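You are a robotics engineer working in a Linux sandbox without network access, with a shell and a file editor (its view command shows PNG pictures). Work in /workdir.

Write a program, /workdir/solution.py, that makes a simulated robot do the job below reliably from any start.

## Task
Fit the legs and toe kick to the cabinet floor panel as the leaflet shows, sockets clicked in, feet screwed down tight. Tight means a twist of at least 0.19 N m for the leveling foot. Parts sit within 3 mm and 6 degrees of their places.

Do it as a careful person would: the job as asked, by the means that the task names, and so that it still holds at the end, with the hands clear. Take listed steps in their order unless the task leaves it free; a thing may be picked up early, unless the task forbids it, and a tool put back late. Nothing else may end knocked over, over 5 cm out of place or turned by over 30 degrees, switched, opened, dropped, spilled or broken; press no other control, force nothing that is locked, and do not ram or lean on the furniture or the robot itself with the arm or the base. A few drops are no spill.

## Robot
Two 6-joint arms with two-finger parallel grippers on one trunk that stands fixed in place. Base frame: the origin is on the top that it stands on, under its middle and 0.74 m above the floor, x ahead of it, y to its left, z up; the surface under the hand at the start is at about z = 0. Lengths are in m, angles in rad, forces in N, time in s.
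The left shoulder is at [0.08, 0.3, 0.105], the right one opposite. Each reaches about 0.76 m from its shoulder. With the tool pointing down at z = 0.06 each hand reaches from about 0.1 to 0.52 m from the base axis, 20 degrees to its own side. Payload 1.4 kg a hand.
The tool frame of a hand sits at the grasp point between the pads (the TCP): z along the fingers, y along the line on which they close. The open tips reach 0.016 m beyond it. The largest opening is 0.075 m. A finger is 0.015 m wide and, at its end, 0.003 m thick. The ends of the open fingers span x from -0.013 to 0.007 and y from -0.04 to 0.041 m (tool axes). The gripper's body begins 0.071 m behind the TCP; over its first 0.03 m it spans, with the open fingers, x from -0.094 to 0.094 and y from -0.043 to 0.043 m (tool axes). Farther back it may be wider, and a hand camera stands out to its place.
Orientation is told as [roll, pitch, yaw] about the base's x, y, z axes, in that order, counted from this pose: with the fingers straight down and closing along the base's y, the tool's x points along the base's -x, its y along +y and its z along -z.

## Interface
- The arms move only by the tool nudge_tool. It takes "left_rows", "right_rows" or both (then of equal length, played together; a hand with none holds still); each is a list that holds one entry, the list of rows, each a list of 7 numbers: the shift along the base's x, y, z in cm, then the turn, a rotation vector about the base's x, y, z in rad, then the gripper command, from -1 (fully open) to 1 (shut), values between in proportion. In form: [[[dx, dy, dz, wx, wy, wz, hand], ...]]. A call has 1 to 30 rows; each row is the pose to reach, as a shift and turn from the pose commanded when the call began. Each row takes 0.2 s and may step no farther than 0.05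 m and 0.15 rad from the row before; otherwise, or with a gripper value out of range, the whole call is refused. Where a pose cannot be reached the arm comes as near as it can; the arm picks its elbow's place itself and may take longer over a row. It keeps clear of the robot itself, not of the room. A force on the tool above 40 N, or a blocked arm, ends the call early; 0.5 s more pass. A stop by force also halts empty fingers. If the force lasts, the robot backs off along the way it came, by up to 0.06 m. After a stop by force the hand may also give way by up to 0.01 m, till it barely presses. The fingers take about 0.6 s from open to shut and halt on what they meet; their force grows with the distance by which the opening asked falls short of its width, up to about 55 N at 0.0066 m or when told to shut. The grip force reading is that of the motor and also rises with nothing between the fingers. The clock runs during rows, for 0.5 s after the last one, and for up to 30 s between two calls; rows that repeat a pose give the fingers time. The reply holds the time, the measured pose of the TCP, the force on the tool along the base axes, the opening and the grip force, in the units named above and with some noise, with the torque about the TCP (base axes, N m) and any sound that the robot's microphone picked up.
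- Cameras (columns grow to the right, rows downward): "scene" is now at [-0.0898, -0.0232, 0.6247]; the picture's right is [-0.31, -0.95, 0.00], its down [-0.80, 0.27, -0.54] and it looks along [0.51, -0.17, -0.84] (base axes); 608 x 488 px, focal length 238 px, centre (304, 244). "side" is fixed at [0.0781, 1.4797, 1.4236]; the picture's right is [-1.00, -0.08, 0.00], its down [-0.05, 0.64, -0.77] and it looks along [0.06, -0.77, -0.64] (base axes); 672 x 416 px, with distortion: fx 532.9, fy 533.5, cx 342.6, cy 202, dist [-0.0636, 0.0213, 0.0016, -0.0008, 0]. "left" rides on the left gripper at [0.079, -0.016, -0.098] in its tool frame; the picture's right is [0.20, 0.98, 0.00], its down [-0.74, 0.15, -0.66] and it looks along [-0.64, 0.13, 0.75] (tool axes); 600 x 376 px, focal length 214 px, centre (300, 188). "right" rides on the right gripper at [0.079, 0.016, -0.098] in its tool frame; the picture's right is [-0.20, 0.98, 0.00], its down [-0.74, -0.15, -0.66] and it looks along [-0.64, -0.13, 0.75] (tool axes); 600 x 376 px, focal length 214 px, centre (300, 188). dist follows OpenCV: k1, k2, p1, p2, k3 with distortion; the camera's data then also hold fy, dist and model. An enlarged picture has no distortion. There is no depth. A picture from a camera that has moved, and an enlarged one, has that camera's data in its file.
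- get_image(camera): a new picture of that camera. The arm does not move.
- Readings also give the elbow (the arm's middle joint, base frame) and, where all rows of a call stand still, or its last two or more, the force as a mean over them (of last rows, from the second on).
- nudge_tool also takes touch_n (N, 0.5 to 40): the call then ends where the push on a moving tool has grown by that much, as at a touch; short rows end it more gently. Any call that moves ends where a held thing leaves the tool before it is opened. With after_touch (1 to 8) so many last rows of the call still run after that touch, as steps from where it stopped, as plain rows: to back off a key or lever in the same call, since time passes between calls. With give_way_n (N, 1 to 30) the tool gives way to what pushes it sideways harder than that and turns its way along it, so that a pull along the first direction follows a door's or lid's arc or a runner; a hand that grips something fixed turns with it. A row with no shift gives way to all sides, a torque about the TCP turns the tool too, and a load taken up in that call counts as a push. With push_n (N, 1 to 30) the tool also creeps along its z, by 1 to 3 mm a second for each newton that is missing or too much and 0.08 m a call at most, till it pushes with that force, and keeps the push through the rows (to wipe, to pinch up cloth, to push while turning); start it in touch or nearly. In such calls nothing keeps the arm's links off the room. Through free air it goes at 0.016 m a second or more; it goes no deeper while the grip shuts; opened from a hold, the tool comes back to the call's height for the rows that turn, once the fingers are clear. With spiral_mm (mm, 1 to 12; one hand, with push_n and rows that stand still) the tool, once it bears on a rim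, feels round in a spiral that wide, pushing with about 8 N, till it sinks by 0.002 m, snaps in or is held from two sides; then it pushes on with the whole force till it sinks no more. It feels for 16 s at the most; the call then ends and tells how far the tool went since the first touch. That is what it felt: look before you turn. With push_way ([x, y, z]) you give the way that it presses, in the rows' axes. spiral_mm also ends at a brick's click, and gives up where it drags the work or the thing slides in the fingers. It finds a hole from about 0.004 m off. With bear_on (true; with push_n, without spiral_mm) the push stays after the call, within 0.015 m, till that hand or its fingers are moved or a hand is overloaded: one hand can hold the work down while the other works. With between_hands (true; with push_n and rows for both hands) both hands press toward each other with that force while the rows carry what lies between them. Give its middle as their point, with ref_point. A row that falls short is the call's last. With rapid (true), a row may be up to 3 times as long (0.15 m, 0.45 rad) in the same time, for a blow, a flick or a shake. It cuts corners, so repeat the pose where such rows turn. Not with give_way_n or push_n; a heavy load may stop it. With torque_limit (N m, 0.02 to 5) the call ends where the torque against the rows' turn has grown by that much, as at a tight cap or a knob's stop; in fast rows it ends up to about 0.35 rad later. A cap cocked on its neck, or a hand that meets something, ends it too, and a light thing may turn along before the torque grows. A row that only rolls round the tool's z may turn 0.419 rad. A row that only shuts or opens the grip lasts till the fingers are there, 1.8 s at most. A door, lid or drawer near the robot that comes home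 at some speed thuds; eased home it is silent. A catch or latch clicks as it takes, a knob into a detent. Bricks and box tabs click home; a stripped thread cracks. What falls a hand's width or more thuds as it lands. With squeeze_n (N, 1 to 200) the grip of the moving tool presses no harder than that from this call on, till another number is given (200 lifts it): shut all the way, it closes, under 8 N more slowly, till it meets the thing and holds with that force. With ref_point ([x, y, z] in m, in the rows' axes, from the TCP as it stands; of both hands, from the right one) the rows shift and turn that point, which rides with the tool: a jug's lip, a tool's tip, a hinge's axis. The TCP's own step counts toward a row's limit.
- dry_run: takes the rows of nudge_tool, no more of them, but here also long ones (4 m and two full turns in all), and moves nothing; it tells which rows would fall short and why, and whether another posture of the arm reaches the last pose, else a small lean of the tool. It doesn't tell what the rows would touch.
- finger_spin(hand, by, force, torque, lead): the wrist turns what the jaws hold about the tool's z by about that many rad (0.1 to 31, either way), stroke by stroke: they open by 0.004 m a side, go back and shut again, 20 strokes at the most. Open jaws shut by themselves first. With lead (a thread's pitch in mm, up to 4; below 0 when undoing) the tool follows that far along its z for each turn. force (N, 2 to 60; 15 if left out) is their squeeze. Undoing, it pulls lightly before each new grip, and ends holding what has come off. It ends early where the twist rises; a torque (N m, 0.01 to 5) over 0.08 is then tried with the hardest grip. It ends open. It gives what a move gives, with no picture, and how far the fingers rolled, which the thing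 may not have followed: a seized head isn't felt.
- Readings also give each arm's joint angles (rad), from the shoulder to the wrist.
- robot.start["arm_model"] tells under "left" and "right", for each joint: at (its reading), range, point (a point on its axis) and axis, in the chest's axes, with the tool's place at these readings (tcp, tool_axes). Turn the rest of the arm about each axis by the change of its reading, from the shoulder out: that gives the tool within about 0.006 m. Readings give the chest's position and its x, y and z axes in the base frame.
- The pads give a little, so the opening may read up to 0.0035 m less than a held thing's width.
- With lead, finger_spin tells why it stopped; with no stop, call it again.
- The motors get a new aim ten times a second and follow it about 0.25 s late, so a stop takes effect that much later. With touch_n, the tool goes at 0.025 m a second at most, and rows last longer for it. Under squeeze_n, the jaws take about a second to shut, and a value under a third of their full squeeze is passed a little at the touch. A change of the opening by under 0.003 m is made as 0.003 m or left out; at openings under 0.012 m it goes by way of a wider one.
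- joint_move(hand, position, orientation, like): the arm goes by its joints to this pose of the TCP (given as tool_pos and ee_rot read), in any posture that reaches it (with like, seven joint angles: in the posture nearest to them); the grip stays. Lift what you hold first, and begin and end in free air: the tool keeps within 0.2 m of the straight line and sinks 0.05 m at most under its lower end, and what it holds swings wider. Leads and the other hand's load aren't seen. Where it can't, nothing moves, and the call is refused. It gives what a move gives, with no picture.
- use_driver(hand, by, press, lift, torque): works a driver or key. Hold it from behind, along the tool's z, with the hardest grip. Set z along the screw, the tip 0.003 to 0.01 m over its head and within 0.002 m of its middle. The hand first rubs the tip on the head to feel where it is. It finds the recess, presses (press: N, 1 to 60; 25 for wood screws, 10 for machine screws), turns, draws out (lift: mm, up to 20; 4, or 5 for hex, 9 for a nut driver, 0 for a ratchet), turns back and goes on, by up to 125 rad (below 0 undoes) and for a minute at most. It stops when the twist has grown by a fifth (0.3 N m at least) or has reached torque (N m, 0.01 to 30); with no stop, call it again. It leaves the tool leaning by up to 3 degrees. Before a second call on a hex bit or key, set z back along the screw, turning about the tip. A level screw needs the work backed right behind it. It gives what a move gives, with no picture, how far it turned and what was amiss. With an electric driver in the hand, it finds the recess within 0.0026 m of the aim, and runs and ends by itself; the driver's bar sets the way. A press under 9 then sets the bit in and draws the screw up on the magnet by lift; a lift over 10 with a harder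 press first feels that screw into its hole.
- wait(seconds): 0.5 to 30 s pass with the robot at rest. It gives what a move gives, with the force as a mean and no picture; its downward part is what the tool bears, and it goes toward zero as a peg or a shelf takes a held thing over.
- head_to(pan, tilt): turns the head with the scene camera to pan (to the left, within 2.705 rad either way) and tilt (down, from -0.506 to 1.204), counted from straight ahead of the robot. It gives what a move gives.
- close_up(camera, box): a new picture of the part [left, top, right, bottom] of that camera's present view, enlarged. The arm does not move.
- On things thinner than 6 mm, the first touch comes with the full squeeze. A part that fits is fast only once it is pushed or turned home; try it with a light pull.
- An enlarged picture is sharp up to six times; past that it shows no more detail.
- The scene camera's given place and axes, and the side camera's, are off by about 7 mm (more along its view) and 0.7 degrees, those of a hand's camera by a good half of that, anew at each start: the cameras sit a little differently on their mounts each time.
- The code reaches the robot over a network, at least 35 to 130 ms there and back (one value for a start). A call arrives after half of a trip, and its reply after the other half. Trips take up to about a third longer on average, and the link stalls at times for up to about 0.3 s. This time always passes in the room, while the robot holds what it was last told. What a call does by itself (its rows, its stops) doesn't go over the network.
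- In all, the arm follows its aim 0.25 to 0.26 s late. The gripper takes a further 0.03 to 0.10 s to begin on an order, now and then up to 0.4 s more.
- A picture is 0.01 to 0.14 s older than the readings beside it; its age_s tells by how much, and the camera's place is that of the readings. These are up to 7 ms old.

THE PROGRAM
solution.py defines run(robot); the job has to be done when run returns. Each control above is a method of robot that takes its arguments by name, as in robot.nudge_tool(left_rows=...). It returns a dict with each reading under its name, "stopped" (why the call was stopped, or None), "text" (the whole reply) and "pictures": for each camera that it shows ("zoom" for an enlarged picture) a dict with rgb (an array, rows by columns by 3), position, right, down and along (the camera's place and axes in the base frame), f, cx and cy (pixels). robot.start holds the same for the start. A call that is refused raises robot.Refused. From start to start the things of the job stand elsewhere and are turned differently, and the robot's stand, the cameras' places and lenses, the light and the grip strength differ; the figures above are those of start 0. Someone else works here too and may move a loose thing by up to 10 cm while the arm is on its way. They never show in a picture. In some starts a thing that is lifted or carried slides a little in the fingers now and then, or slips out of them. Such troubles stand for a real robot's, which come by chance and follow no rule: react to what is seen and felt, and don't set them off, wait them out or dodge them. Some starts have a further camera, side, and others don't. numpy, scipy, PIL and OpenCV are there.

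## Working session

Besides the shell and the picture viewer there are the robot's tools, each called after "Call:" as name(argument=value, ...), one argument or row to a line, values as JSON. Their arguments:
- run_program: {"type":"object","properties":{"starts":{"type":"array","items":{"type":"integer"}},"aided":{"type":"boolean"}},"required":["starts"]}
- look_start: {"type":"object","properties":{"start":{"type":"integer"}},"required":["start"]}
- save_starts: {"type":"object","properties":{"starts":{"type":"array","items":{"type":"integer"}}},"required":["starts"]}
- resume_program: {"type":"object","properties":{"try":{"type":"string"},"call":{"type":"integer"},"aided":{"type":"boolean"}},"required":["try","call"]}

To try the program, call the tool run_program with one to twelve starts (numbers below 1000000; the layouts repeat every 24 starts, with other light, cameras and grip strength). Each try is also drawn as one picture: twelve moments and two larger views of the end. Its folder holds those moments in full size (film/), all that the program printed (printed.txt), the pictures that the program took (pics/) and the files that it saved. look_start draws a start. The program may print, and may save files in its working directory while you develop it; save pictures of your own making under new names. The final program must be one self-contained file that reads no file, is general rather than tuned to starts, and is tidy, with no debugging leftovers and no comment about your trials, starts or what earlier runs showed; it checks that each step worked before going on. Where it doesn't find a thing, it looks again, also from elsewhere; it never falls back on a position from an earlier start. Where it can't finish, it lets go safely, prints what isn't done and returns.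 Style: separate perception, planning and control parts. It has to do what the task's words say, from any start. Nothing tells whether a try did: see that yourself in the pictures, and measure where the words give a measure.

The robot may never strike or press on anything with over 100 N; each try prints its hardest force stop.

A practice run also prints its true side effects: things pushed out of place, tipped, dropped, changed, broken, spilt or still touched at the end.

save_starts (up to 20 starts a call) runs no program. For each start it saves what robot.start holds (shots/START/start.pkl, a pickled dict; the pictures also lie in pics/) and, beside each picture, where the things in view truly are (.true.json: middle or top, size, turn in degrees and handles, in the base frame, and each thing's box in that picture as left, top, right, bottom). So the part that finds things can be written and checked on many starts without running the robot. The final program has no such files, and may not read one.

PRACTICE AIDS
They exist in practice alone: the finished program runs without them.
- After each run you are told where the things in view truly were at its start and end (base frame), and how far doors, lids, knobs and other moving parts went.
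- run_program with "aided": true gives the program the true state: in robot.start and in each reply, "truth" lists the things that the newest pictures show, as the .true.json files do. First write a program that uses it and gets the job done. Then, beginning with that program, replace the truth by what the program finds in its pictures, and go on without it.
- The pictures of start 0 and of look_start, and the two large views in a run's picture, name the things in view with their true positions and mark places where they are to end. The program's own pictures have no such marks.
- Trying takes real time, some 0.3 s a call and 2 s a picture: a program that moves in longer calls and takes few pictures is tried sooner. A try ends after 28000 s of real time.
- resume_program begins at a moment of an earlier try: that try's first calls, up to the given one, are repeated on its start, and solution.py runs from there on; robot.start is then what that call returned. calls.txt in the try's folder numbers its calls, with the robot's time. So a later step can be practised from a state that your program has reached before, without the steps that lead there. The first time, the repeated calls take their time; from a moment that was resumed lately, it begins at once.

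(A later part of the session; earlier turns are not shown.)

```bash
cd /workdir; ls; wc -l src/*.py; ls runs | tail -30
```

```text
build.sh
dev
mont.py
pics
runs
shots
show.sh
solution.py
src
src_bak_0
src_bak_1
src_bak_2
src_bak_3
src_bak_4
src_bak_5
start0
tab.py
   225 src/10_geometry.py
   168 src/20_parts.py
    79 src/30_kinematics.py
   274 src/40_vision.py
   201 src/50_filter.py
   327 src/55_scene.py
   179 src/60_planning.py
   215 src/65_grips.py
   169 src/70_control.py
   178 src/75_joints.py
   414 src/80_job.py
  2429 total
046_start1091
046_start1099
046_start23
046_start75
047_start1073
048_start1073
049_start100
049_start101
049_start102
049_start103
049_start104
049_start105
049_start106
049_start107
049_start108
049_start109
049_start110
049_start111
050_start112
050_start113
050_start114
050_start115
050_start116
050_start117
050_start118
050_start119
050_start120
050_start121
050_start122
050_start123
```

```bash
cd /workdir; cat src/50_filter.py src/55_scene.py
```

```text
# ======================================================================================
# Perception: one Kalman filter for the poses of all things and the errors of both arms
# ======================================================================================

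STATE_SIZE = 2 * 29 + 6 * sum(kind.count for kind in KINDS)


def lever(arm):
    """How a step of a frame shows at a point that lies this far from its origin."""
    return np.block([[np.eye(3), np.cross(arm, np.eye(3))], [np.zeros((3, 3)), np.eye(3)]])


def turned(rotation):
    return np.kron(np.eye(2), rotation)


class Belief:
    """A pose, and how it changes with the filter's state."""

    def __init__(self, frame, slope=None):
        self.frame, self.slope = frame, np.zeros((6, STATE_SIZE)) if slope is None else slope

    def __matmul__(self, other):
        frame = self.frame @ other.frame
        slope = lever(frame[:3, 3] - self.frame[:3, 3]) @ self.slope + turned(self.frame[:3, :3]) @ other.slope
        return Belief(frame, slope)

    def inverse(self):
        back = inverse(self.frame)
        return Belief(back, -turned(back[:3, :3]) @ lever(-self.frame[:3, 3]) @ self.slope)


class Unknown:
    """A pose or a vector in the filter's state."""

    def __init__(self, span):
        self.span, self.value = span, None

    def belief(self):
        return Belief(self.value, np.eye(6, STATE_SIZE, self.span.start))

    def move(self, step):
        if self.value is not None:
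            self.value = nudged(self.value, step) if self.value.ndim == 2 else self.value + step


class Filter:
    def __init__(self):
        self.spread, self.unknowns = np.zeros((STATE_SIZE, STATE_SIZE)), []

    def unknown(self, value=None, spread=np.zeros((6, 6))):
        first = self.unknowns[-1].span.stop if self.unknowns else 0
        self.unknowns.append(Unknown(slice(first, first + len(spread))))
        self.reset(self.unknowns[-1], value, spread)
        return self.unknowns[-1]

    def reset(self, unknown, value, spread):
        unknown.value = value
        self.loosen(unknown, spread, keep=0.0)

    def loosen(self, unknown, spread, keep=1.0):
        self.spread[unknown.span] *= keep
        self.spread[:, unknown.span] *= keep
        self.spread[unknown.span, unknown.span] += spread

    def save(self):
        return [unknown.value for unknown in self.unknowns], self.spread.copy()

    def restore(self, saved):
        self.spread = saved[1].copy()
        for unknown, value in zip(self.unknowns, saved[0]):
            unknown.value = value

    def spread_of(self, belief):
        return belief.slope @ self.spread @ belief.slope.T

    def correct(self, predict, match, floor):
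        """Takes in a match of the pose that predict() gives; no picture tells it better than the floor."""
        soften = np.linalg.inv(np.eye(6) + match.information @ floor)
        information, pull, moved = soften @ match.information, soften @ match.pull, np.zeros(STATE_SIZE)
        for _ in range(2):
            belief = predict()
            cross = self.spread @ belief.slope.T
            gain = cross @ np.linalg.inv(np.eye(6) + information @ belief.slope @ cross)
            step = gain @ (pull - information @ (difference(belief.frame, match.frame) - belief.slope @ moved))
            for unknown in self.unknowns:
                unknown.move((step - moved)[unknown.span])
            moved = step
        self.spread -= gain @ information @ cross.T
        self.spread = (self.spread + self.spread.T) / 2


def camera_pose(data):
    return pose(nearest_rotation(np.transpose([data["right"], data["down"], data["along"]])), data["position"])


class ArmModel:
    """Where an arm's tool and camera truly are, given the joint angles that it reads."""

    JITTER = variances([0.5 * MM] * 3, [0.12 * DEG] * 3)
    known = True

    def __init__(self, hand, start, estimate):
        self.hand, self.estimate = hand, estimate
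        self.chain = Chain(start["arm_model"][hand], start["chest position"])
        self.angles, self.opening = self.chain.start, start[hand + "_width"]
        self.stand, self.colour_gains = shift(*self.chain.base), np.ones(3)
        self.read_mount = inverse(self.chain.forward(self.angles)) @ camera_pose(start["pictures"][hand])
        axes, mount_spread = turned(self.read_mount[:3, :3]), variances(3 * MM, 3 * MM, 5.5 * MM, [0.3 * DEG] * 3)
        self.base = estimate.unknown(self.stand, variances([7 * MM] * 3, [1.0 * DEG] * 3))
        self.bends = estimate.unknown(np.zeros(11), variances([0.8 * DEG] * 3, [2.5 * DEG] * 3,
                                                              np.array([0.06, 0.08, 0.35, 0.35, 0.35]) * DEG))
        self.jitter = estimate.unknown(pose(), self.JITTER)
        self.mount = estimate.unknown(self.read_mount, axes @ mount_spread @ axes.T)

    def read(self, angles):
        """Takes a new reading.  The error that the model leaves out fades and renews as the arm moves."""
        keep = np.exp(-length(angles - self.angles) / 0.5)
        self.angles, self.jitter.value = angles, nudged(pose(), keep * difference(self.jitter.value, pose()))
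        self.estimate.loosen(self.jitter, (1 - keep ** 2) * self.JITTER, keep)

    def bend(self, angles):
        return self.bends.value[:6] + np.r_[0, self.bends.value[6:]] * self.chain.weight_torques(angles)

    def frames(self, angles):
        """The true tool poses and joint places for postures as they are read."""
        tools, _, joints = self.chain.frames(angles + self.bend(angles))
        placed = self.base.value @ inverse(self.stand)
        return placed @ tools @ self.jitter.value, apply(placed, joints)

    def postures(self, tools):
        """The joint angles that are read when the tool is truly at these poses."""
        bent = self.chain.backward(self.stand @ inverse(self.base.value) @ tools @ inverse(self.jitter.value))
        return bent - self.bend(bent - self.bends.value[:6])

    @property
    def frame(self):
        return self.frames(self.angles)[0]

    def belief(self):
        tool, axes, joints = self.chain.frames(self.angles + self.bend(self.angles))
        per_joint = np.c_[np.cross(axes, tool[:3, 3] - joints), axes].T
        arm = Belief(tool)
        arm.slope[:, self.bends.span] = np.c_[per_joint, (per_joint * self.chain.weight_torques(self.angles))[:, 1:]]
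        return self.base.belief() @ Belief(inverse(self.stand)) @ arm @ self.jitter.belief()

    def camera(self):
        return self.belief() @ self.mount.belief()


class Thing:
    """One part.  Its pose is kept relative to what carries it: the room, the panel or a hand."""

    def __init__(self, kind, estimate):
        self.kind, self.estimate, self.pose = kind, estimate, estimate.unknown()
        self.last_seen, self.sightings = None, 0
        self.forget()

    def put(self, parent, frame, spread):
        """Sets the pose in the parent's frame; the spread is given in that frame's axes."""
        self.parent, self.misses, self.in_stand = parent, 0, False
        self.estimate.reset(self.pose, frame, spread)

    def forget(self):
        if self.known and (self.sightings > 2 or self.kind is BOARD):
            self.last_seen = self.frame[:3, 3] * (1, 1, 0)
        self.put(None, None, np.zeros((6, 6)))
        self.sightings = 0
        self.fitted, self.spin_known = False, self.kind not in (SOCKET, CLIP, POST)

    def loosen(self, spread):
        self.estimate.loosen(self.pose, spread)

    def leeway(self):
        """The spread by which it may have been pushed about, or have slid in the fingers."""
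        if self.held:
            pivot = lever(self.pose.value[:3, 3] - PAD)
            return pivot @ variances(4 * MM, 0.4 * MM, 4 * MM, 1.2 * DEG, 7 * DEG, 4 * DEG) @ pivot.T
        rocking = (2 * MM, 1.5 * DEG, 1.5 * DEG) if self.fitted else (0.2 * MM, 0.1 * DEG, 0.1 * DEG)
        return variances(4 * MM, 4 * MM, rocking, (1.5 if self.shape.radius > 0.1 else 6) * DEG)

    @property
    def held(self):
        return isinstance(self.parent, ArmModel)

    @property
    def known(self):
        return self.pose.value is not None and (self.parent is None or self.parent.known)

    @property
    def shape(self):
        return self.kind.shape if self.spin_known else self.kind.probe

    @property
    def frame(self):
        return self.pose.value if self.parent is None else self.parent.frame @ self.pose.value

    def belief(self):
        return self.pose.belief() if self.parent is None else self.parent.belief() @ self.pose.belief()


# ======================================================================================
# Perception: the scene, and what one picture tells about it
# ======================================================================================

CELL = 0.04
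CELLS = np.array(list(itertools.product(np.arange(-0.1, 0.66, CELL), np.arange(-0.7, 0.71, CELL), [0.0])))
FIT_FLOOR = variances([0.15 * MM] * 3, [0.12 * DEG] * 3)


def lying(sideways, turn):
    """The spread of a pose that rests on a level surface."""
    return variances(sideways, sideways, 0.3 * MM, 0.2 * DEG, 0.2 * DEG, turn)


class Scene:
    def __init__(self, start):
        self.estimate = Filter()
        self.arms = {hand: ArmModel(hand, start, self.estimate) for hand in HANDS}
        self.things = [Thing(kind, self.estimate) for kind in KINDS for _ in range(kind.count)]
        self.panel, self.board, self.leaflet = self.things[:3]
        self.calibrated, self.empty_stands, self.hunches, self.glimpses = False, [], [], {}
        self.viewpoints, self.refusals = ({hand: [] for hand in HANDS} for _ in range(2))
        self.random, self.whim = np.random.default_rng(0), 0.0

    def all(self, kind):
        return [thing for thing in self.things if thing.kind is kind]

    def known(self):
        return [thing for thing in self.things if thing.known]

    def missing(self):
        return [thing for thing in self.things if thing.pose.value is None]

    def loose(self, kind):
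        return [thing for thing in self.all(kind) if thing.known and not thing.fitted]

    def likely_cells(self):
        """What is missing most likely lies where it was last seen, where there was a hunch, or near its fellows."""
        kinds = {thing.kind for thing in self.missing()}
        leads = [(thing.last_seen, 0.11, 10) for thing in self.missing() if thing.last_seen is not None]
        leads += [(place, 0.04, 10) for kind, place, _ in self.hunches if kind in kinds and self.is_vacant(place, kind)]
        leads += [(thing.frame[:3, 3], 0.18, 4) for kind in kinds for thing in self.loose(kind)]
        bumps = [weight * np.exp(-(length(CELLS - place) / width) ** 2) for place, width, weight in leads]
        return 1 + np.max(bumps + [np.zeros(len(CELLS))], axis=0)

    def floor(self, point, kind):
        """The height at which a part of this kind rests there."""
        if self.panel.known and PANEL.shape.distance(apply(inverse(self.panel.frame), point))[0] < 1 * MM:
            return PANEL_TOP
        return FIXTURE_FLOOR if kind in STANDS else 0.0

    def bodies(self, but=()):
        """The shape and pose of everything on the table that is known."""
        stands = [(STANDS[thing.kind], thing.frame) for thing in self.known() if thing.in_stand] + self.empty_stands
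        return [(thing.shape, thing.frame) for thing in self.known() if thing not in but] + stands

    def blockers(self, arm, camera, but=None):
        """What may stand in a hand camera's sight: shapes, their poses in the camera's frame, and margins."""
        tool, view = inverse(arm.mount.value), inverse(camera)
        fingers = [(FINGERS[side], tool @ shift(y=side * arm.opening / 2), 1.5 * MM) for side in FINGERS]
        margins = {PANEL.shape: -0.5 * MM, STANDS[POST]: -6 * MM, STANDS[BOARD]: -4 * MM}
        bodies = [(shape, view @ frame, margins.get(shape, 1 * MM)) for shape, frame in self.bodies([but])]
        return [(PALM, tool, 2 * MM)] + fingers + bodies

    def cells_in_sight(self, arm, camera, picture):
        """For each cell of the table, how much of a part on it would show, if it is near and steeply seen."""
        near = (length(CELLS - camera[:3, 3]) < 0.5) & (length(CELLS[:, :2] - camera[:2, 3]) < 1.7 * camera[2, 3])
        points = (CELLS[near, None] + np.vstack([ring(0.025, 0.02, 4), 0.04 * Z])).reshape(-1, 3)
        share = np.zeros(len(CELLS))
        shown = EdgeFit(picture, None, self.blockers(arm, camera)).unblocked(apply(inverse(camera), points))
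        share[near] = shown.reshape(-1, 5).mean(axis=1)
        return share

    def is_free(self, point, room, kind):
        """Whether there is this much room round a point, but for the stands that this kind of part may be in."""
        bodies = [(shape, frame) for shape, frame in self.bodies() if shape is not STANDS.get(kind)]
        return all(shape.distance(apply(inverse(frame), point))[0] > room for shape, frame in bodies)

    def is_vacant(self, place, kind):
        """Whether a small part can stand there, as far as is known."""
        return self.is_free(place + 0.028 * Z, 0.011, kind)


class View:
    """One picture from a hand's camera."""

    def __init__(self, scene, hand, data):
        self.scene, self.arm = scene, scene.arms[hand]
        self.picture = Picture.of(data, self.arm.colour_gains)
        self.arm.read(self.arm.chain.backward(camera_pose(data) @ inverse(self.arm.read_mount)))

    @property
    def camera(self):
        return self.arm.frame @ self.arm.mount.value

    def fit(self, shape, thing=None, picture=None):
        return EdgeFit(picture or self.picture, shape, self.scene.blockers(self.arm, self.camera, thing))

    def predict(self, thing):
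        return self.arm.camera().inverse() @ thing.belief()

    def prior(self, thing):
        belief = self.predict(thing)
        return belief.frame, self.scene.estimate.spread_of(belief)

    def accept(self, thing, match):
        """Takes a match into the filter; a distant or poor one counts for less."""
        thing.misses, thing.sightings = 0, thing.sightings + 1
        doubt = 20 if thing.kind is LEAFLET else 1 if match.quality > 0.5 else 4
        doubt *= max(1, length(match.frame[:3, 3]) / 0.22)
        self.scene.estimate.correct(lambda: self.predict(thing), match, doubt ** 2 * FIT_FLOOR)

    def calibrate_mount(self):
        """The fingers show in every picture, and so tell how the camera sits on the hand."""
        eye = self.arm.read_mount[:3, 3]

        def predict():
            return self.arm.mount.belief().inverse() @ Belief(shift(*eye))

        fit = EdgeFit(self.picture, finger_edges(self.arm.opening, eye))
        match = fit.best(predict().frame, self.scene.estimate.spread_of(predict()))
        note("mount", self.arm.hand, match and match.quality)  #DEV
        if match and match.quality > 0.45:
            self.scene.estimate.correct(predict, match, variances([0.5 * MM] * 3, [0.2 * DEG] * 3))

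    def balance_colours(self):
        """The fingers are grey, and so tell the camera's colour cast."""
        colours = self.picture.colours_at(apply(inverse(self.arm.mount.value), finger_patches(self.arm.opening))) + 1
        gains = FINGER_TINT / np.median(colours / colours[:, 1:2], axis=0)
        self.arm.colour_gains *= gains / gains.mean()

    def track(self, thing, leeway=1.0):
        """Refits a known thing, which may have moved by so many times its leeway.

        Returns whether it was seen, or None if the picture can't tell.
        """
        frame, spread = self.prior(thing)
        fit, small = self.fit(thing.shape, thing), thing.shape.radius < 0.1
        size = self.picture.focal * thing.shape.radius / length(apply(frame, thing.shape.middle)[0])
        shown = len(fit.edges(frame, most=10 ** 4))
        share = shown / max(1, len(thing.shape.edges_from(inverse(frame)[:3, 3])))
        if size < 15 or shown < 25 or share < (0.4 if small else 0.1):
            return None
        match = fit.best(frame, spread)
        seen = bool(match and match.quality > (0.36 if small else 0.5) and match.surprise < 30)
        if leeway and (not seen or match.quality < 0.6):
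            slope, extra = self.predict(thing).slope[:, thing.pose.span], leeway ** 2 * thing.leeway()
            other = fit.best(frame, spread + slope @ extra @ slope.T)
            to_beat = max(0.48 if small else 0.58, match.quality + 0.09 if seen else 0)
            if other and other.count > 45 and other.quality > to_beat:
                note("   MOVED", thing.kind.name, match and round(match.quality, 2), 1e3 * difference(self.camera @ other.frame, thing.frame))  #DEV
                thing.loosen(extra)
                match, seen = other, True
        note_fit("track", self, thing, match, seen)  #DEV
        if seen:
            self.accept(thing, match)
        elif share > (0.7 if small else 0.3) and size > 22:
            thing.misses += 1
        return seen

    def track_all(self, subject=None):
        """Refits the panel, the small parts and the subject, from near to far.  Other fitted parts stay put."""
        eye = self.camera[:3, 3]
        things = [thing for thing in self.scene.known() if thing is subject or thing.kind not in (LEAFLET, BOARD)]
        things.sort(key=lambda thing: (thing.kind is not PANEL, length(thing.frame[:3, 3] - eye)))
        return {thing: self.track(thing, leeway=float(thing is subject or not thing.fitted)) for thing in things}

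    def find_spin(self, thing):
        """Finds how a part is turned about its own axis, once its place is known."""
        frame, fit = self.predict(thing).frame, self.fit(thing.kind.shape, thing)
        turn = fit.slot_spin(frame) if thing.kind is CLIP else fit.best_spin(frame, thing.kind.period)
        note("spin", thing.kind.name, turn and round(turn / DEG), getattr(fit, "scores", ""))  #DEV
        if turn is not None and (abs(turn) > 7 * DEG or not thing.spin_known):
            thing.pose.value, thing.spin_known = thing.pose.value @ spin(turn), True
            axis = np.r_[0, 0, 0, thing.pose.value[:3, 2]]
            thing.loosen(np.outer(axis, axis) * (5 * DEG) ** 2)
            self.track(thing)

    def try_pose(self, thing, frame, spread):
        thing.put(None, frame, spread)
        match = self.fit(thing.shape, thing).best(*self.prior(thing))
        thing.put(None, None, 0 * spread)
        return match

    def adopt(self, thing, frame, spread, match):
        thing.put(None, frame, spread)
        thing.in_stand = thing.kind in STANDS and abs(frame[2, 3] - FIXTURE_FLOOR) < 2 * MM
        self.accept(thing, match)
        note_fit("FOUND", self, thing, match, True)  #DEV

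    def find_panel(self):
        panel, blue, spread = self.scene.panel, self.picture.blue_only(), lying(0.02, 6 * DEG)
        tries = []
        for frame in scan_label(blue, self.camera):
            panel.put(None, frame, spread)
            guess, prior = self.prior(panel)
            rough = self.fit(PANEL.probe, panel, blue).best(guess, prior)
            if rough and rough.quality > 0.3:
                narrowed = np.linalg.inv(np.linalg.inv(prior) + 0.05 * rough.information)
                match = self.fit(PANEL.shape, panel).best(rough.frame, narrowed)
                tries += [(match, frame)] if match else []
                note_fit("try", self, panel, match, None)  #DEV
            panel.put(None, None, 0 * spread)
        match, frame = max(tries, key=lambda item: item[0].quality, default=(None, None))
        if match and match.quality > 0.55 and match.count > 150:
            self.adopt(panel, frame, spread, match)

    def is_paper(self, match):
        """Whether a mostly colourless sheet shows where the leaflet was matched."""
        across, up = np.meshgrid(np.linspace(-0.19, 0.19, 14), np.linspace(0.06, 0.9, 10))
        points = apply(match.frame, np.outer(across, Y) + np.outer(up, SHEET_RISE))
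        points = points[self.fit(LEAFLET.shape).unblocked(points)]
        if len(points) < 20:
            return False
        colours = self.picture.colours_at(points)
        return np.mean(np.ptp(colours, axis=1) < 0.3 * (colours.max(axis=1) + 10)) > 0.65

    def bears_out(self, kind, match, within):
        """Notes a match as a hunch, and returns whether a picture from elsewhere gave the same one."""
        place, eye = (self.camera @ match.frame)[:3, 3], self.camera[:3, 3]
        self.scene.hunches.append((kind, place, eye))
        return any(kind is sort and length(place - there) < within and length(eye - seen_from) > 0.05
                   for sort, there, seen_from in self.scene.hunches)

    def find_long(self, thing, rails, least_count, least_quality):
        """Looks for a big thing along the picture's straight lines.

        Unless one of its ends shows, that is only a glimpse.  Other edges may mimic it, so it is mostly seen twice.
        """
        def inside(point):
            return 0 < point[0] < 0.7 and abs(point[1]) < 0.7 and self.scene.is_free(point, 0.01, thing.kind)

        def plausible(frame):
            faces_robot = thing.kind is BOARD or frame[:2, 0] @ frame[:2, 3] > 0.6 * length(frame[:2, 3])
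            spine = thing.shape.middle * (1, 0, 0.2) + np.outer(np.linspace(-0.17, 0.17, 7), Y)
            return faces_robot and all(self.scene.is_free(point, 0.005, thing.kind) for point in apply(frame, spine))

        def convinces(match):
            good = match and match.count >= least_count and match.quality > least_quality
            return good and length(match.frame[:3, 3]) < 0.5 and (thing.kind is BOARD or self.is_paper(match))

        fit, tries = self.fit(thing.shape), []
        for frame in itertools.islice(filter(plausible, scan_lines(fit, self.camera, rails, inside)[:40]), 6):
            spread = variances(0.015, 0.015, 0.5 * MM, 0.3 * DEG, 0.3 * DEG, 2.5 * DEG)
            spread[3:, 3:] += np.outer(frame[:3, 1], frame[:3, 1]) * (0.1 * lean(frame)) ** 2
            match = self.try_pose(thing, frame, spread)
            note_fit("try", self, thing, match, None, frame)  #DEV
            if convinces(match):
                self.scene.glimpses[thing] = self.camera @ match.frame
                edges = fit.edges(match.frame)
                ends = edges[abs(edges[:, 4]) < 0.5]
                if len(ends) >= 12 and self.picture.agreement(match.frame[None], ends, 1.0).mean() > 0.55:
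                    tries.append((match, frame, spread))
        match, frame, spread = max(tries, key=lambda item: item[0].quality, default=(None, None, None))
        clear = match and thing.kind is BOARD and match.quality > 0.75 and length(match.frame[:3, 3]) < 0.45
        if match and self.bears_out(thing.kind, match, 0.025) or clear:
            self.adopt(thing, frame, spread, match)

    def colour_fits(self, kind, frame):
        """Clips are orange, feet are grey, and sockets and posts are black."""
        radius, height = {SOCKET: (0.018, SOCKET_HEIGHT), CLIP: (0.0225, 0.022), POST: (0.012, POST_SHOULDER),
                          FOOT: (0.015, FOOT_HEIGHT)}[kind]
        red, green, blue = colour = np.median(self.picture.colours_at(apply(frame, ring(radius, height, 16))), axis=0)
        around = np.median(self.picture.colours_at(apply(frame, ring(0.05, 0, 24))), axis=0)
        orange, darkness = (red - green) / (red + green + 10), colour.mean() / (around.mean() + 1)
        self.colour = np.round([orange, darkness, (red - blue) / (red + blue + 10)], 2)  #DEV
        if kind is CLIP:
            return orange > 0.17
        return orange < 0.17 and (darkness > 0.55 if kind is FOOT else darkness < 1.5)

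    def find_small(self, cells):
        spread, tries = lying(6 * MM, 0.5 * DEG), []
        for kind in (SOCKET, CLIP, POST, FOOT):
            blank = next((thing for thing in self.scene.missing() if thing.kind is kind), None)
            if blank is None:
                continue
            centres = [cell + self.scene.floor(cell, kind) * Z for cell in cells]
            frames = scan_patches(self.fit(kind.probe), self.camera, [pose()], centres, CELL)
            frames = [shift(*frame[:2, 3], self.scene.floor(frame[:3, 3] * (1, 1, 0), kind)) for frame in frames]
            frames = [frame for frame in frames if self.scene.is_vacant(frame[:3, 3], kind)]
            for frame in apart(frames, 0.012)[:8]:
                match = self.try_pose(blank, frame, spread)
                if match and match.count > 44 and match.quality > 0.43 and self.colour_fits(kind, match.frame):
                    tries.append((match, frame, kind))
                note_fit("try", self, blank, match, getattr(self, "colour", None), frame)  #DEV
        for match, frame, kind in sorted(tries, key=lambda item: -item[0].quality):
            blank = next((thing for thing in self.scene.missing() if thing.kind is kind), None)
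            if blank is None or not self.scene.is_vacant((self.camera @ match.frame)[:3, 3], kind):
                continue
            clear = match.quality > 0.53 and match.count > 50 and length(match.frame[:3, 3]) < 0.43
            if self.bears_out(kind, match, 8 * MM) or clear:
                self.adopt(blank, frame, spread, match)
                if kind is CLIP:
                    self.find_spin(blank)

    def find_missing(self):
        """Looks for all that is not known yet, and returns which cells were searched."""
        scene = self.scene
        if not scene.panel.known:
            self.find_panel()
        in_sight = scene.cells_in_sight(self.arm, self.camera, self.picture)
        if not scene.calibrated:
            return in_sight > 0.9
        if not scene.board.known:
            tilts = [0.0] if scene.board.last_seen is None else [0.0, BOARD_PLAY, -BOARD_PLAY]
            self.find_long(scene.board, [board_rail(tilt) for tilt in tilts], 130, 0.62)
        if scene.panel.known and not scene.leaflet.known:
            self.find_long(scene.leaflet, [(pose(), 0.002)], 70, 0.68)
        self.find_small(CELLS[in_sight > 0.3])
        return scene.cells_in_sight(self.arm, self.camera, self.picture) > 0.9


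def board_rail(tilt):
    """The board in its stands, tipped so far and with an upper edge over the y axis; and that edge's height."""
    rest = pose(rot(tilt * Y), (FIXTURE_FLOOR + abs(np.sin(tilt)) * BOARD_THICKNESS / 2) * Z)
    edge = apply(rest, BOARD_HEIGHT * Z - BOARD_THICKNESS / 2 * X)[0]
    return shift(-edge[0]) @ rest, edge[2]


def apart(frames, distance):
    kept = []
    for frame in frames:
        if all(length(frame[:3, 3] - other[:3, 3]) > distance for other in kept):
            kept.append(frame)
    return kept
```

```bash
cd /workdir; cat src/80_job.py
```

```text
# ======================================================================================
# The job
# ======================================================================================

FAILED_RECKONING = (ArithmeticError, LookupError, TypeError, ValueError, cv2.error)


class Seat:
    """Where a part belongs: on the panel at this offset, or at this offset from the part in another seat.

    It slides in by the depth, of which the lead-in is tried without feeling.
    """

    def __init__(self, kind, offset, depth, under=None, lead_in=7 * MM, clicks=False):
        self.kind, self.offset, self.depth, self.under, self.lead_in = kind, offset, depth, under, lead_in
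        self.clicks, self.part, self.unchecked_by, self.done = clicks, None, None, False
        self.guided = X if kind is BOARD else X + Y

    @property
    def on_panel(self):
        return self.offset if self.under is None else self.under.part.pose.value @ self.offset

    def holds(self, off):
        """Whether a part that is off its place by this step counts as fitted.  The board's weight tips it outward."""
        if self.kind is BOARD:
            return np.all(abs(off) < np.r_[np.array([4, 1.4, 6]) * MM, np.array([2, 6, 1.5]) * DEG])
        turned_away = self.kind is CLIP and abs(off[5]) > 3.5 * DEG
        return self.clicks or length(off[:3]) < 2.5 * MM and length(off[3:5]) < 4 * DEG and not turned_away


def leaflet_seats():
    """The seats in the leaflet's order."""
    thread_top = POST_SHOULDER + THREAD_LENGTH
    sockets = [Seat(SOCKET, shift(*hole, PANEL_TOP - SOCKET_SPIGOT), SOCKET_SPIGOT, lead_in=2.5 * MM, clicks=True)
               for hole in HOLES]
    clips = [Seat(CLIP, shift(*hole, FLANGE_TOP), BARREL, lead_in=2.5 * MM) for hole in HOLES[:2]]
    posts = [Seat(POST, shift(z=SOCKET_FLANGE_TOP), BARREL, socket) for socket in sockets]
    board = Seat(BOARD, shift(HOLES[0][0] + CLIP_SLOT, 0, FLANGE_TOP + CLIP_FLOOR), CLIP_HEIGHT - CLIP_FLOOR)
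    feet = [Seat(FOOT, shift(z=thread_top), POST_HEIGHT - thread_top, post) for post in posts]
    return sockets + clips + posts + [board] + feet


class Job:
    def __init__(self, robot):
        self.robot, self.scene, self.seats = robot, Scene(robot.start), leaflet_seats()
        self.arms = {hand: Arm(robot, self.scene, hand) for hand in HANDS}
        self.carry, self.unsearched = None, np.ones(len(CELLS))
        for hand in HANDS:
            view = View(self.scene, hand, robot.start["pictures"][hand])
            view.calibrate_mount()
            view.balance_colours()
        self.picture = view.picture

    # ---- finding things

    def observe(self, arm, subject=None):
        """Takes a wide picture, refits what is known and looks for the rest.  Returns what was seen."""
        scene, view = self.scene, arm.look()
        seen = view.track_all(subject)
        for thing in seen:
            if thing is scene.panel and 2 <= thing.misses < 5:
                thing.loosen(9 * thing.leeway())
            elif thing.misses >= 2 and not thing.fitted and not thing.held:
                note("FORGET", thing.kind.name, thing.frame[:3, 3])  #DEV
                thing.forget()
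        if scene.missing():
            self.unsearched[view.find_missing()] *= 0.2
        return seen

    def go_to_viewpoint(self, options):
        """Takes a hand to the best of these viewpoints that it can get to, and returns its arm."""
        for _, hand, posture in sorted(options, key=lambda option: -option[0])[:6]:
            arm = self.arms[hand]
            self.scene.viewpoints[hand] = self.scene.viewpoints[hand][-5:] + [posture]
            with contextlib.suppress(Setback):
                self.make_way(arm)
                arm.travel(posture, extra=[(UNSEEN, pose())], opening=None if arm.load else MAX_OPENING)
                return arm
            arm.get_clear()
        raise Setback("no hand gets to a viewpoint")

    def look_over(self, wanted):
        """Observes with the hand that can see the most of the cells that it is wanted for."""
        options = [viewpoints_on_cells(self.scene, hand, self.picture, cells) for hand, cells in wanted.items()]
        return self.observe(self.go_to_viewpoint(itertools.chain(*options)))

    def look_at_ends(self, board):
        """Only its ends tell where the board is along its length.  Returns whether it was seen."""
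        along, seen = np.r_[board.pose.value[:3, 1], 0, 0, 0], []
        board.loosen(np.outer(along, along) * (4 * MM) ** 2)
        for turn in (0, np.pi):
            options = [viewpoints_on_end(self.scene, hand, self.picture, board.frame @ spin(turn)) for hand in HANDS]
            if any(options):
                arm = self.go_to_viewpoint(itertools.chain(*options))
                self.observe(arm, board)
            if any(options) and board.known:
                view = arm.look(zoom_on=apply(board.frame @ spin(turn), BOARD_END.corners))
                seen.append(view.track_all(board)[board])
        return any(seen)

    def survey(self, enough, tries):
        """Looks over the table from ever new viewpoints till enough() is known."""
        reach = {hand: length(CELLS[:, :2] - self.scene.arms[hand].chain.base) for hand in HANDS}
        shared = np.all([distance < 0.55 for distance in reach.values()], axis=0)
        ahead = np.clip(0.3 + CELLS[:, 0] / 0.15, 0.1, 1) * np.clip((0.75 - abs(CELLS[:, 1])) / 0.3, 0, 1)
        self.unsearched[:] = 1.0
        for _ in range(tries):
            if enough():
                return
            wanted = ahead * (1.0 + shared) * self.unsearched * self.scene.likely_cells()
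            while self.scene.glimpses:
                thing, frame = self.scene.glimpses.popitem()
                wanted += 8.0 * (not thing.known) * (abs(thing.shape.distance(apply(inverse(frame), CELLS))) < 0.05)
            self.look_over({hand: wanted * (reach[hand] < 0.6) for hand in HANDS})
            note_scene(self.scene)  #DEV

    def calibrate(self):
        """Finds the panel and has each hand look at it from several sides, which tells the errors of both arms."""
        panel, untaught = self.scene.panel, self.scene.estimate.save()
        self.survey(lambda: panel.known, 12)
        seen = []
        for hand in 3 * HANDS:
            if panel.known:
                on_panel = PANEL.shape.distance(apply(inverse(panel.frame), CELLS)) < 0.02
                seen.append(self.look_over({hand: 1.0 * on_panel}).get(panel))
        note("calibrated", seen)  #DEV
        self.scene.calibrated = seen.count(True) >= 4 and seen.count(False) <= 1
        if not self.scene.calibrated:
            panel.forget()
            self.scene.estimate.restore(untaught)
            raise Setback("the panel can't be found")

    def take_stock(self):
        """Finds everything before a hand goes low, since what isn't known can't be kept clear of."""
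        self.survey(lambda: not self.scene.missing(), 14)
        if self.scene.missing():
            raise Setback(f"the {self.scene.missing()[0].kind.name} can't be found")

    def inspect(self, arm, thing, closely=True):
        """Looks at a part that the hand is about to take."""
        seen = self.observe(arm, thing).get(thing, False)
        if thing.known and (closely or seen is False):
            view = arm.look(zoom_on=apply(thing.frame, thing.kind.shape.corners))
            seen = view.track(thing) or seen
            if seen and thing.kind in (SOCKET, CLIP):
                view.find_spin(thing)
        if seen is False and not thing.fitted:
            thing.forget()
            raise Setback(f"the {thing.kind.name} is not where it was")
        if thing.kind is CLIP and not thing.spin_known:
            raise Setback(f"the picture doesn't tell how the {thing.kind.name} is turned")

    def look_at_load(self, arm):
        """Refits the held part, which may have slid in the fingers, and what lies below it."""
        thing = arm.load
        thing.loosen(0.12 ** 2 * thing.leeway())
        wide = self.observe(arm, thing)
        corners = apply(thing.frame, thing.shape.corners)
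        view = arm.look(zoom_on=np.vstack([corners, corners - 0.03 * Z]))
        if (view.track_all(thing)[thing] or wide[thing]) is False and not view.track(thing, leeway=2.5):
            raise Setback(f"the {thing.kind.name} doesn't sit in the fingers as it did")
        if not thing.spin_known:
            view.find_spin(thing)
        if not thing.spin_known:
            raise Setback(f"the picture doesn't tell how the {thing.kind.name} is turned")
        if wide.get(self.scene.panel) is False:
            raise Setback("the panel is not where it was")

    # ---- carrying

    def park(self, arm):
        side = np.sign(arm.chain.base[1])
        posture = arm.model.postures(tool_over(arm.model, side * 50 * DEG, 0.2, 0.2, 20 * DEG))
        if length(arm.model.angles - posture) > 0.1:
            arm.travel(posture, extra=[(UNSEEN, pose())])

    def make_way(self, arm):
        self.park(next(other for other in self.arms.values() if other is not arm))

    def vetted(self, kind, planner, *arguments):
        """Plans anew till the robot agrees that it can get to the plan's poses."""
        for _ in range(25):
            plan = planner(self.scene, *arguments)
            if plan is None:
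                break
            arm = self.arms[plan.hand]
            if all(arm.can_reach(tool, kind.rise, push) for tool, push in zip(plan.tools, plan.pushes)):
                return plan
        raise DeadEnd(f"no hand can do this with the {kind.name}")

    def pick(self, carry):
        arm, thing, kind = self.arms[carry.hand], carry.thing, carry.thing.kind
        if kind is BOARD and thing.in_stand and not self.look_at_ends(thing):
            thing.forget()
            raise Setback(f"the {kind.name} is not where it was")
        self.make_way(arm)
        arm.travel(arm.postures(raised(thing.frame @ carry.grip, kind.rise)), opening=jaw_opening(kind))
        self.inspect(arm, thing)
        carry = self.vetted(kind, plan_carry, carry.hand, thing, carry.goal, carry.final)
        hover = raised(thing.frame @ carry.grip, kind.rise)
        if length(difference(hover, arm.model.frame) * np.repeat([1, 0.05], 3)) > 0.012:
            arm.travel(arm.postures(hover))
        arm.descend(raised(thing.frame @ carry.grip, 0.5 * kind.rise), 0.5 * kind.rise)
        self.inspect(arm, thing, closely=False)
        for _ in range(3):
            miss = arm.descend(thing.frame @ carry.grip, 0.5 * kind.rise)
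            note("pick miss", 1e3 * miss, 1e3 * arm.trail)  #DEV
            if length(miss[:2]) < 2 * MM and abs(miss[2]) < 2.2 * MM or miss[2] > 0.01:
                break
        if length(miss[:3]) > 5 * MM:
            raise Setback(f"the fingers don't get round the {kind.name}")
        arm.set_grip(1.0)
        note("gripped", arm.model.opening, kind.width)  #DEV
        if not arm.holds(kind):
            thing.loosen(thing.leeway())
            raise Setback(f"the fingers missed the {kind.name}")
        if thing.in_stand:
            self.scene.empty_stands.append((STANDS[kind], thing.frame))
        thing.put(arm.model, centred(inverse(arm.model.frame) @ thing.frame, kind), np.zeros((6, 6)))
        thing.loosen(0.35 ** 2 * thing.leeway() + variances([0.4 * MM] * 3, [0.8 * DEG] * 3))
        arm.load, self.carry = thing, carry
        arm.rise(kind.rise + 3 * MM)

    def bring_over(self, arm, goal):
        """Brings the held part over the pose that goal() gives.  Returns the turn with which it is to go there."""
        thing = arm.load
        self.make_way(arm)
        if not thing.spin_known:
            self.look_at_load(arm)
        carry = self.vetted(thing.kind, plan_carry, arm.hand, thing, goal())
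        turn = inverse(goal()) @ carry.goal
        arm.travel(arm.postures(raised(carry.goal, thing.kind.rise) @ carry.grip))
        self.look_at_load(arm)
        return turn

    def let_go(self, arm, parent, frame, spread):
        thing = arm.load
        arm.load = self.carry = None
        thing.put(parent, frame, spread)
        arm.set_grip(grip_command(jaw_opening(thing.kind)))
        arm.rise(thing.kind.rise + 3 * MM)

    def set_down(self, arm, stop):
        thing = arm.load
        turn = self.bring_over(arm, lambda: stop)
        arm.descend(raised(stop @ turn, 8 * MM) @ inverse(thing.pose.value))
        arm.descend(raised(stop @ turn, -3 * MM) @ inverse(thing.pose.value), free=False)
        standing = shift(*thing.frame[:2, 3], stop[2, 3]) @ spin(heading(thing.frame))
        self.let_go(arm, None, standing, lying(1.5 * MM, 2 * DEG))

    def drag(self, plan):
        arm, clip = self.arms[plan.hand], plan.thing
        self.make_way(arm)
        arm.set_grip(grip_command(plan.OPENING))
        arm.travel(arm.postures(raised(plan.tools[0], CLIP.rise)))
        self.inspect(arm, clip)
        tool = pose(plan.tools[0][:3, :3], (clip.frame @ plan.grip)[:3, 3])
        arm.descend(raised(tool, 0.02))
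        arm.descend(tool)
        arm.move(shift(*1.25 * plan.run) @ tool, pace=0.005)
        clip.put(None, shift(*plan.run) @ clip.frame, lying(6 * MM, 2 * DEG))
        clip.spin_known = False
        arm.move(shift(*plan.run) @ tool)
        arm.rise(CLIP.rise)
        self.inspect(arm, clip)

    # ---- assembling

    def fetch(self, seat):
        """Gets a part for the seat into a hand that can bring it there."""
        scene = self.scene
        for _ in range(6):
            if self.carry and self.carry.final:
                return
            if self.carry:
                self.set_down(self.arms[self.carry.hand], self.carry.goal)
            self.survey(lambda: scene.panel.known and scene.loose(seat.kind), 14)
            if not (scene.panel.known and scene.loose(seat.kind)):
                raise Setback(f"the {seat.kind.name if scene.panel.known else 'panel'} can't be found")
            goal = scene.panel.frame @ seat.on_panel
            in_the_way = [thing for thing in scene.loose(seat.kind) if length(thing.frame[:2, 3] - goal[:2, 3]) < 0.045]
            try:
                carry = self.vetted(seat.kind, plan_fitting, in_the_way or scene.loose(seat.kind), goal)
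            except DeadEnd:
                for thing in scene.loose(seat.kind):
                    thing.forget()
                raise
            if isinstance(carry, Drag):
                note("DRAG", carry.hand, carry.thing.frame[:3, 3], carry.run, carry.cost, rotvec(carry.tools[0][:3, :3] @ TOOL_DOWN) / DEG)  #DEV
                self.drag(carry)
                continue
            note("CARRY", carry.hand, seat.kind.name, carry.thing.frame[:3, 3], carry.goal[:3, 3], carry.final, carry.cost, rotvec(carry.grip[:3, :3] @ TOOL_DOWN) / DEG)  #DEV
            self.pick(carry)
        raise Setback(f"the {seat.kind.name} gets no nearer to its place")

    def fit(self, seat):
        panel = self.scene.panel
        self.fetch(seat)
        arm, thing = self.arms[self.carry.hand], self.carry.thing
        self.survey(lambda: panel.known, 14)
        turn = self.bring_over(arm, lambda: panel.frame @ seat.on_panel)
        Joint(arm, seat, turn, lambda: self.look_at_load(arm)).make()
        place, thing.fitted, seat.part, seat.unchecked_by = seat.on_panel @ turn, True, thing, arm
        if thing.kind is BOARD:
            tipped = nudged(place, np.r_[-1 * MM * Z, 3 * DEG * Y])
            self.let_go(arm, panel, tipped, variances(0.7 * MM, 0, 0.7 * MM, 0.2 * DEG, 1.5 * DEG, 0.2 * DEG))
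        else:
            self.let_go(arm, panel, place, variances([0.5 * MM] * 3, [0.5 * DEG] * 2, 2 * DEG))

    def check(self, seat):
        """Looks whether a part that was let go sits in its place."""
        arm, thing = seat.unchecked_by, seat.part
        if thing.kind is BOARD:
            self.look_at_ends(thing)
        else:
            self.inspect(arm, thing, closely=thing.kind is CLIP)
        places = seat.on_panel @ spin(np.arange(0, 2 * np.pi - 1e-6, thing.kind.period))
        off = min(difference(thing.pose.value, places), key=lambda step: abs(step[5]))
        note("FITTED", thing.kind.name, 1e3 * off)  #DEV
        seat.unchecked_by = None
        if not seat.holds(off):
            thing.fitted, seat.part = False, None
            raise Setback(f"the {thing.kind.name} doesn't sit in its place")

    def screw_down(self, seat):
        foot = seat.part
        foot.pose.value = shift(*foot.pose.value[:3, 3])
        strokes = self.vetted(FOOT, plan_strokes, foot)
        arm = self.arms[strokes.hand]
        thread = Thread(arm, foot, strokes)
        self.make_way(arm)
        arm.travel(arm.postures(raised(thread.tools(0.0), 0.02)), opening=thread.GAP)
        self.inspect(arm, foot, closely=False)
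        arm.move(thread.tools(0.0))
        thread.tighten()
        arm.rise(0.022)

    def recover(self, put_down):
        """After a setback: gets each hand clear, and finds out whether it still holds its part."""
        for arm in self.arms.values():
            if arm.load and not arm.holds(arm.load.kind):
                note("LOST", arm.load.kind.name, arm.model.opening)  #DEV
                arm.load.forget()
                arm.load = self.carry = None
            if not arm.load and arm.grip > 0.9:
                arm.set_grip(grip_command(arm.model.opening + 0.02))
            arm.trail = USUAL_TRAIL
            arm.get_clear()
            if arm.load and put_down and arm.load.kind is not BOARD:
                self.carry = self.vetted(arm.load.kind, plan_putting_down, arm.hand, arm.load)

    def persist(self, step, attempts=10):
        """Tries a step till it works, ever more ready to try it another way.  Returns whether it did."""
        stuck = False
        for attempt in range(attempts):
            try:
                if attempt:
                    self.recover(put_down=stuck or attempt % 3 == 0)
                self.scene.whim = 0.5 * attempt
                checkpoint(self)  #DEV
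                step()
                return True
            except (Setback, self.robot.Refused, *FAILED_RECKONING) as setback:
                note("SETBACK", setback, "" if isinstance(setback, Setback) else __import__("traceback").format_exc())  #DEV
                print(f"Setback: {str(setback)[:90]}")
                stuck = isinstance(setback, DeadEnd) and not stuck
        return False

    def complete(self, seat):
        if seat.part is None:
            self.fit(seat)
        if seat.unchecked_by:
            self.check(seat)
        if seat.kind is FOOT:
            self.screw_down(seat)
        seat.done = True

    def assemble(self):
        if not self.persist(self.calibrate, 4):
            return
        self.persist(self.take_stock, 4)
        for seat in self.seats:
            if not self.persist(lambda: self.complete(seat)):
                return

    def withdraw(self):
        """Puts down what a hand still holds, and takes both hands away."""
        self.recover(put_down=True)
        if self.carry and not self.carry.final:
            self.set_down(self.arms[self.carry.hand], self.carry.goal)
        for arm in self.arms.values():
            self.park(arm)


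def centred(frame, kind):
    """The pose in the tool's frame that a part takes when the closing pads square and centre it."""
    if kind is BOARD:
        normal = frame[:3, 0] * np.sign(frame[1, 0])
        turn = np.cross(normal, Y)
    else:
        turn = np.cross(frame[:3, 2], frame[:3, 2] * (1, 0, 1))
    held_at = apply(frame, kind.grip_height * Z)[0] * (1, 0, 1)
    return pose(rot(turn) @ frame[:3, :3], held_at) @ shift(z=-kind.grip_height)


def run(robot):
    robot = Logged(robot)  #DEV
    job = Job(robot)
    job.assemble()
    job.persist(job.withdraw, 4)
    undone = [seat.kind.name for seat in job.seats if not seat.done]
    print("Not fitted: " + ", ".join(undone) if undone else "All parts are fitted and the feet are tight.")
```

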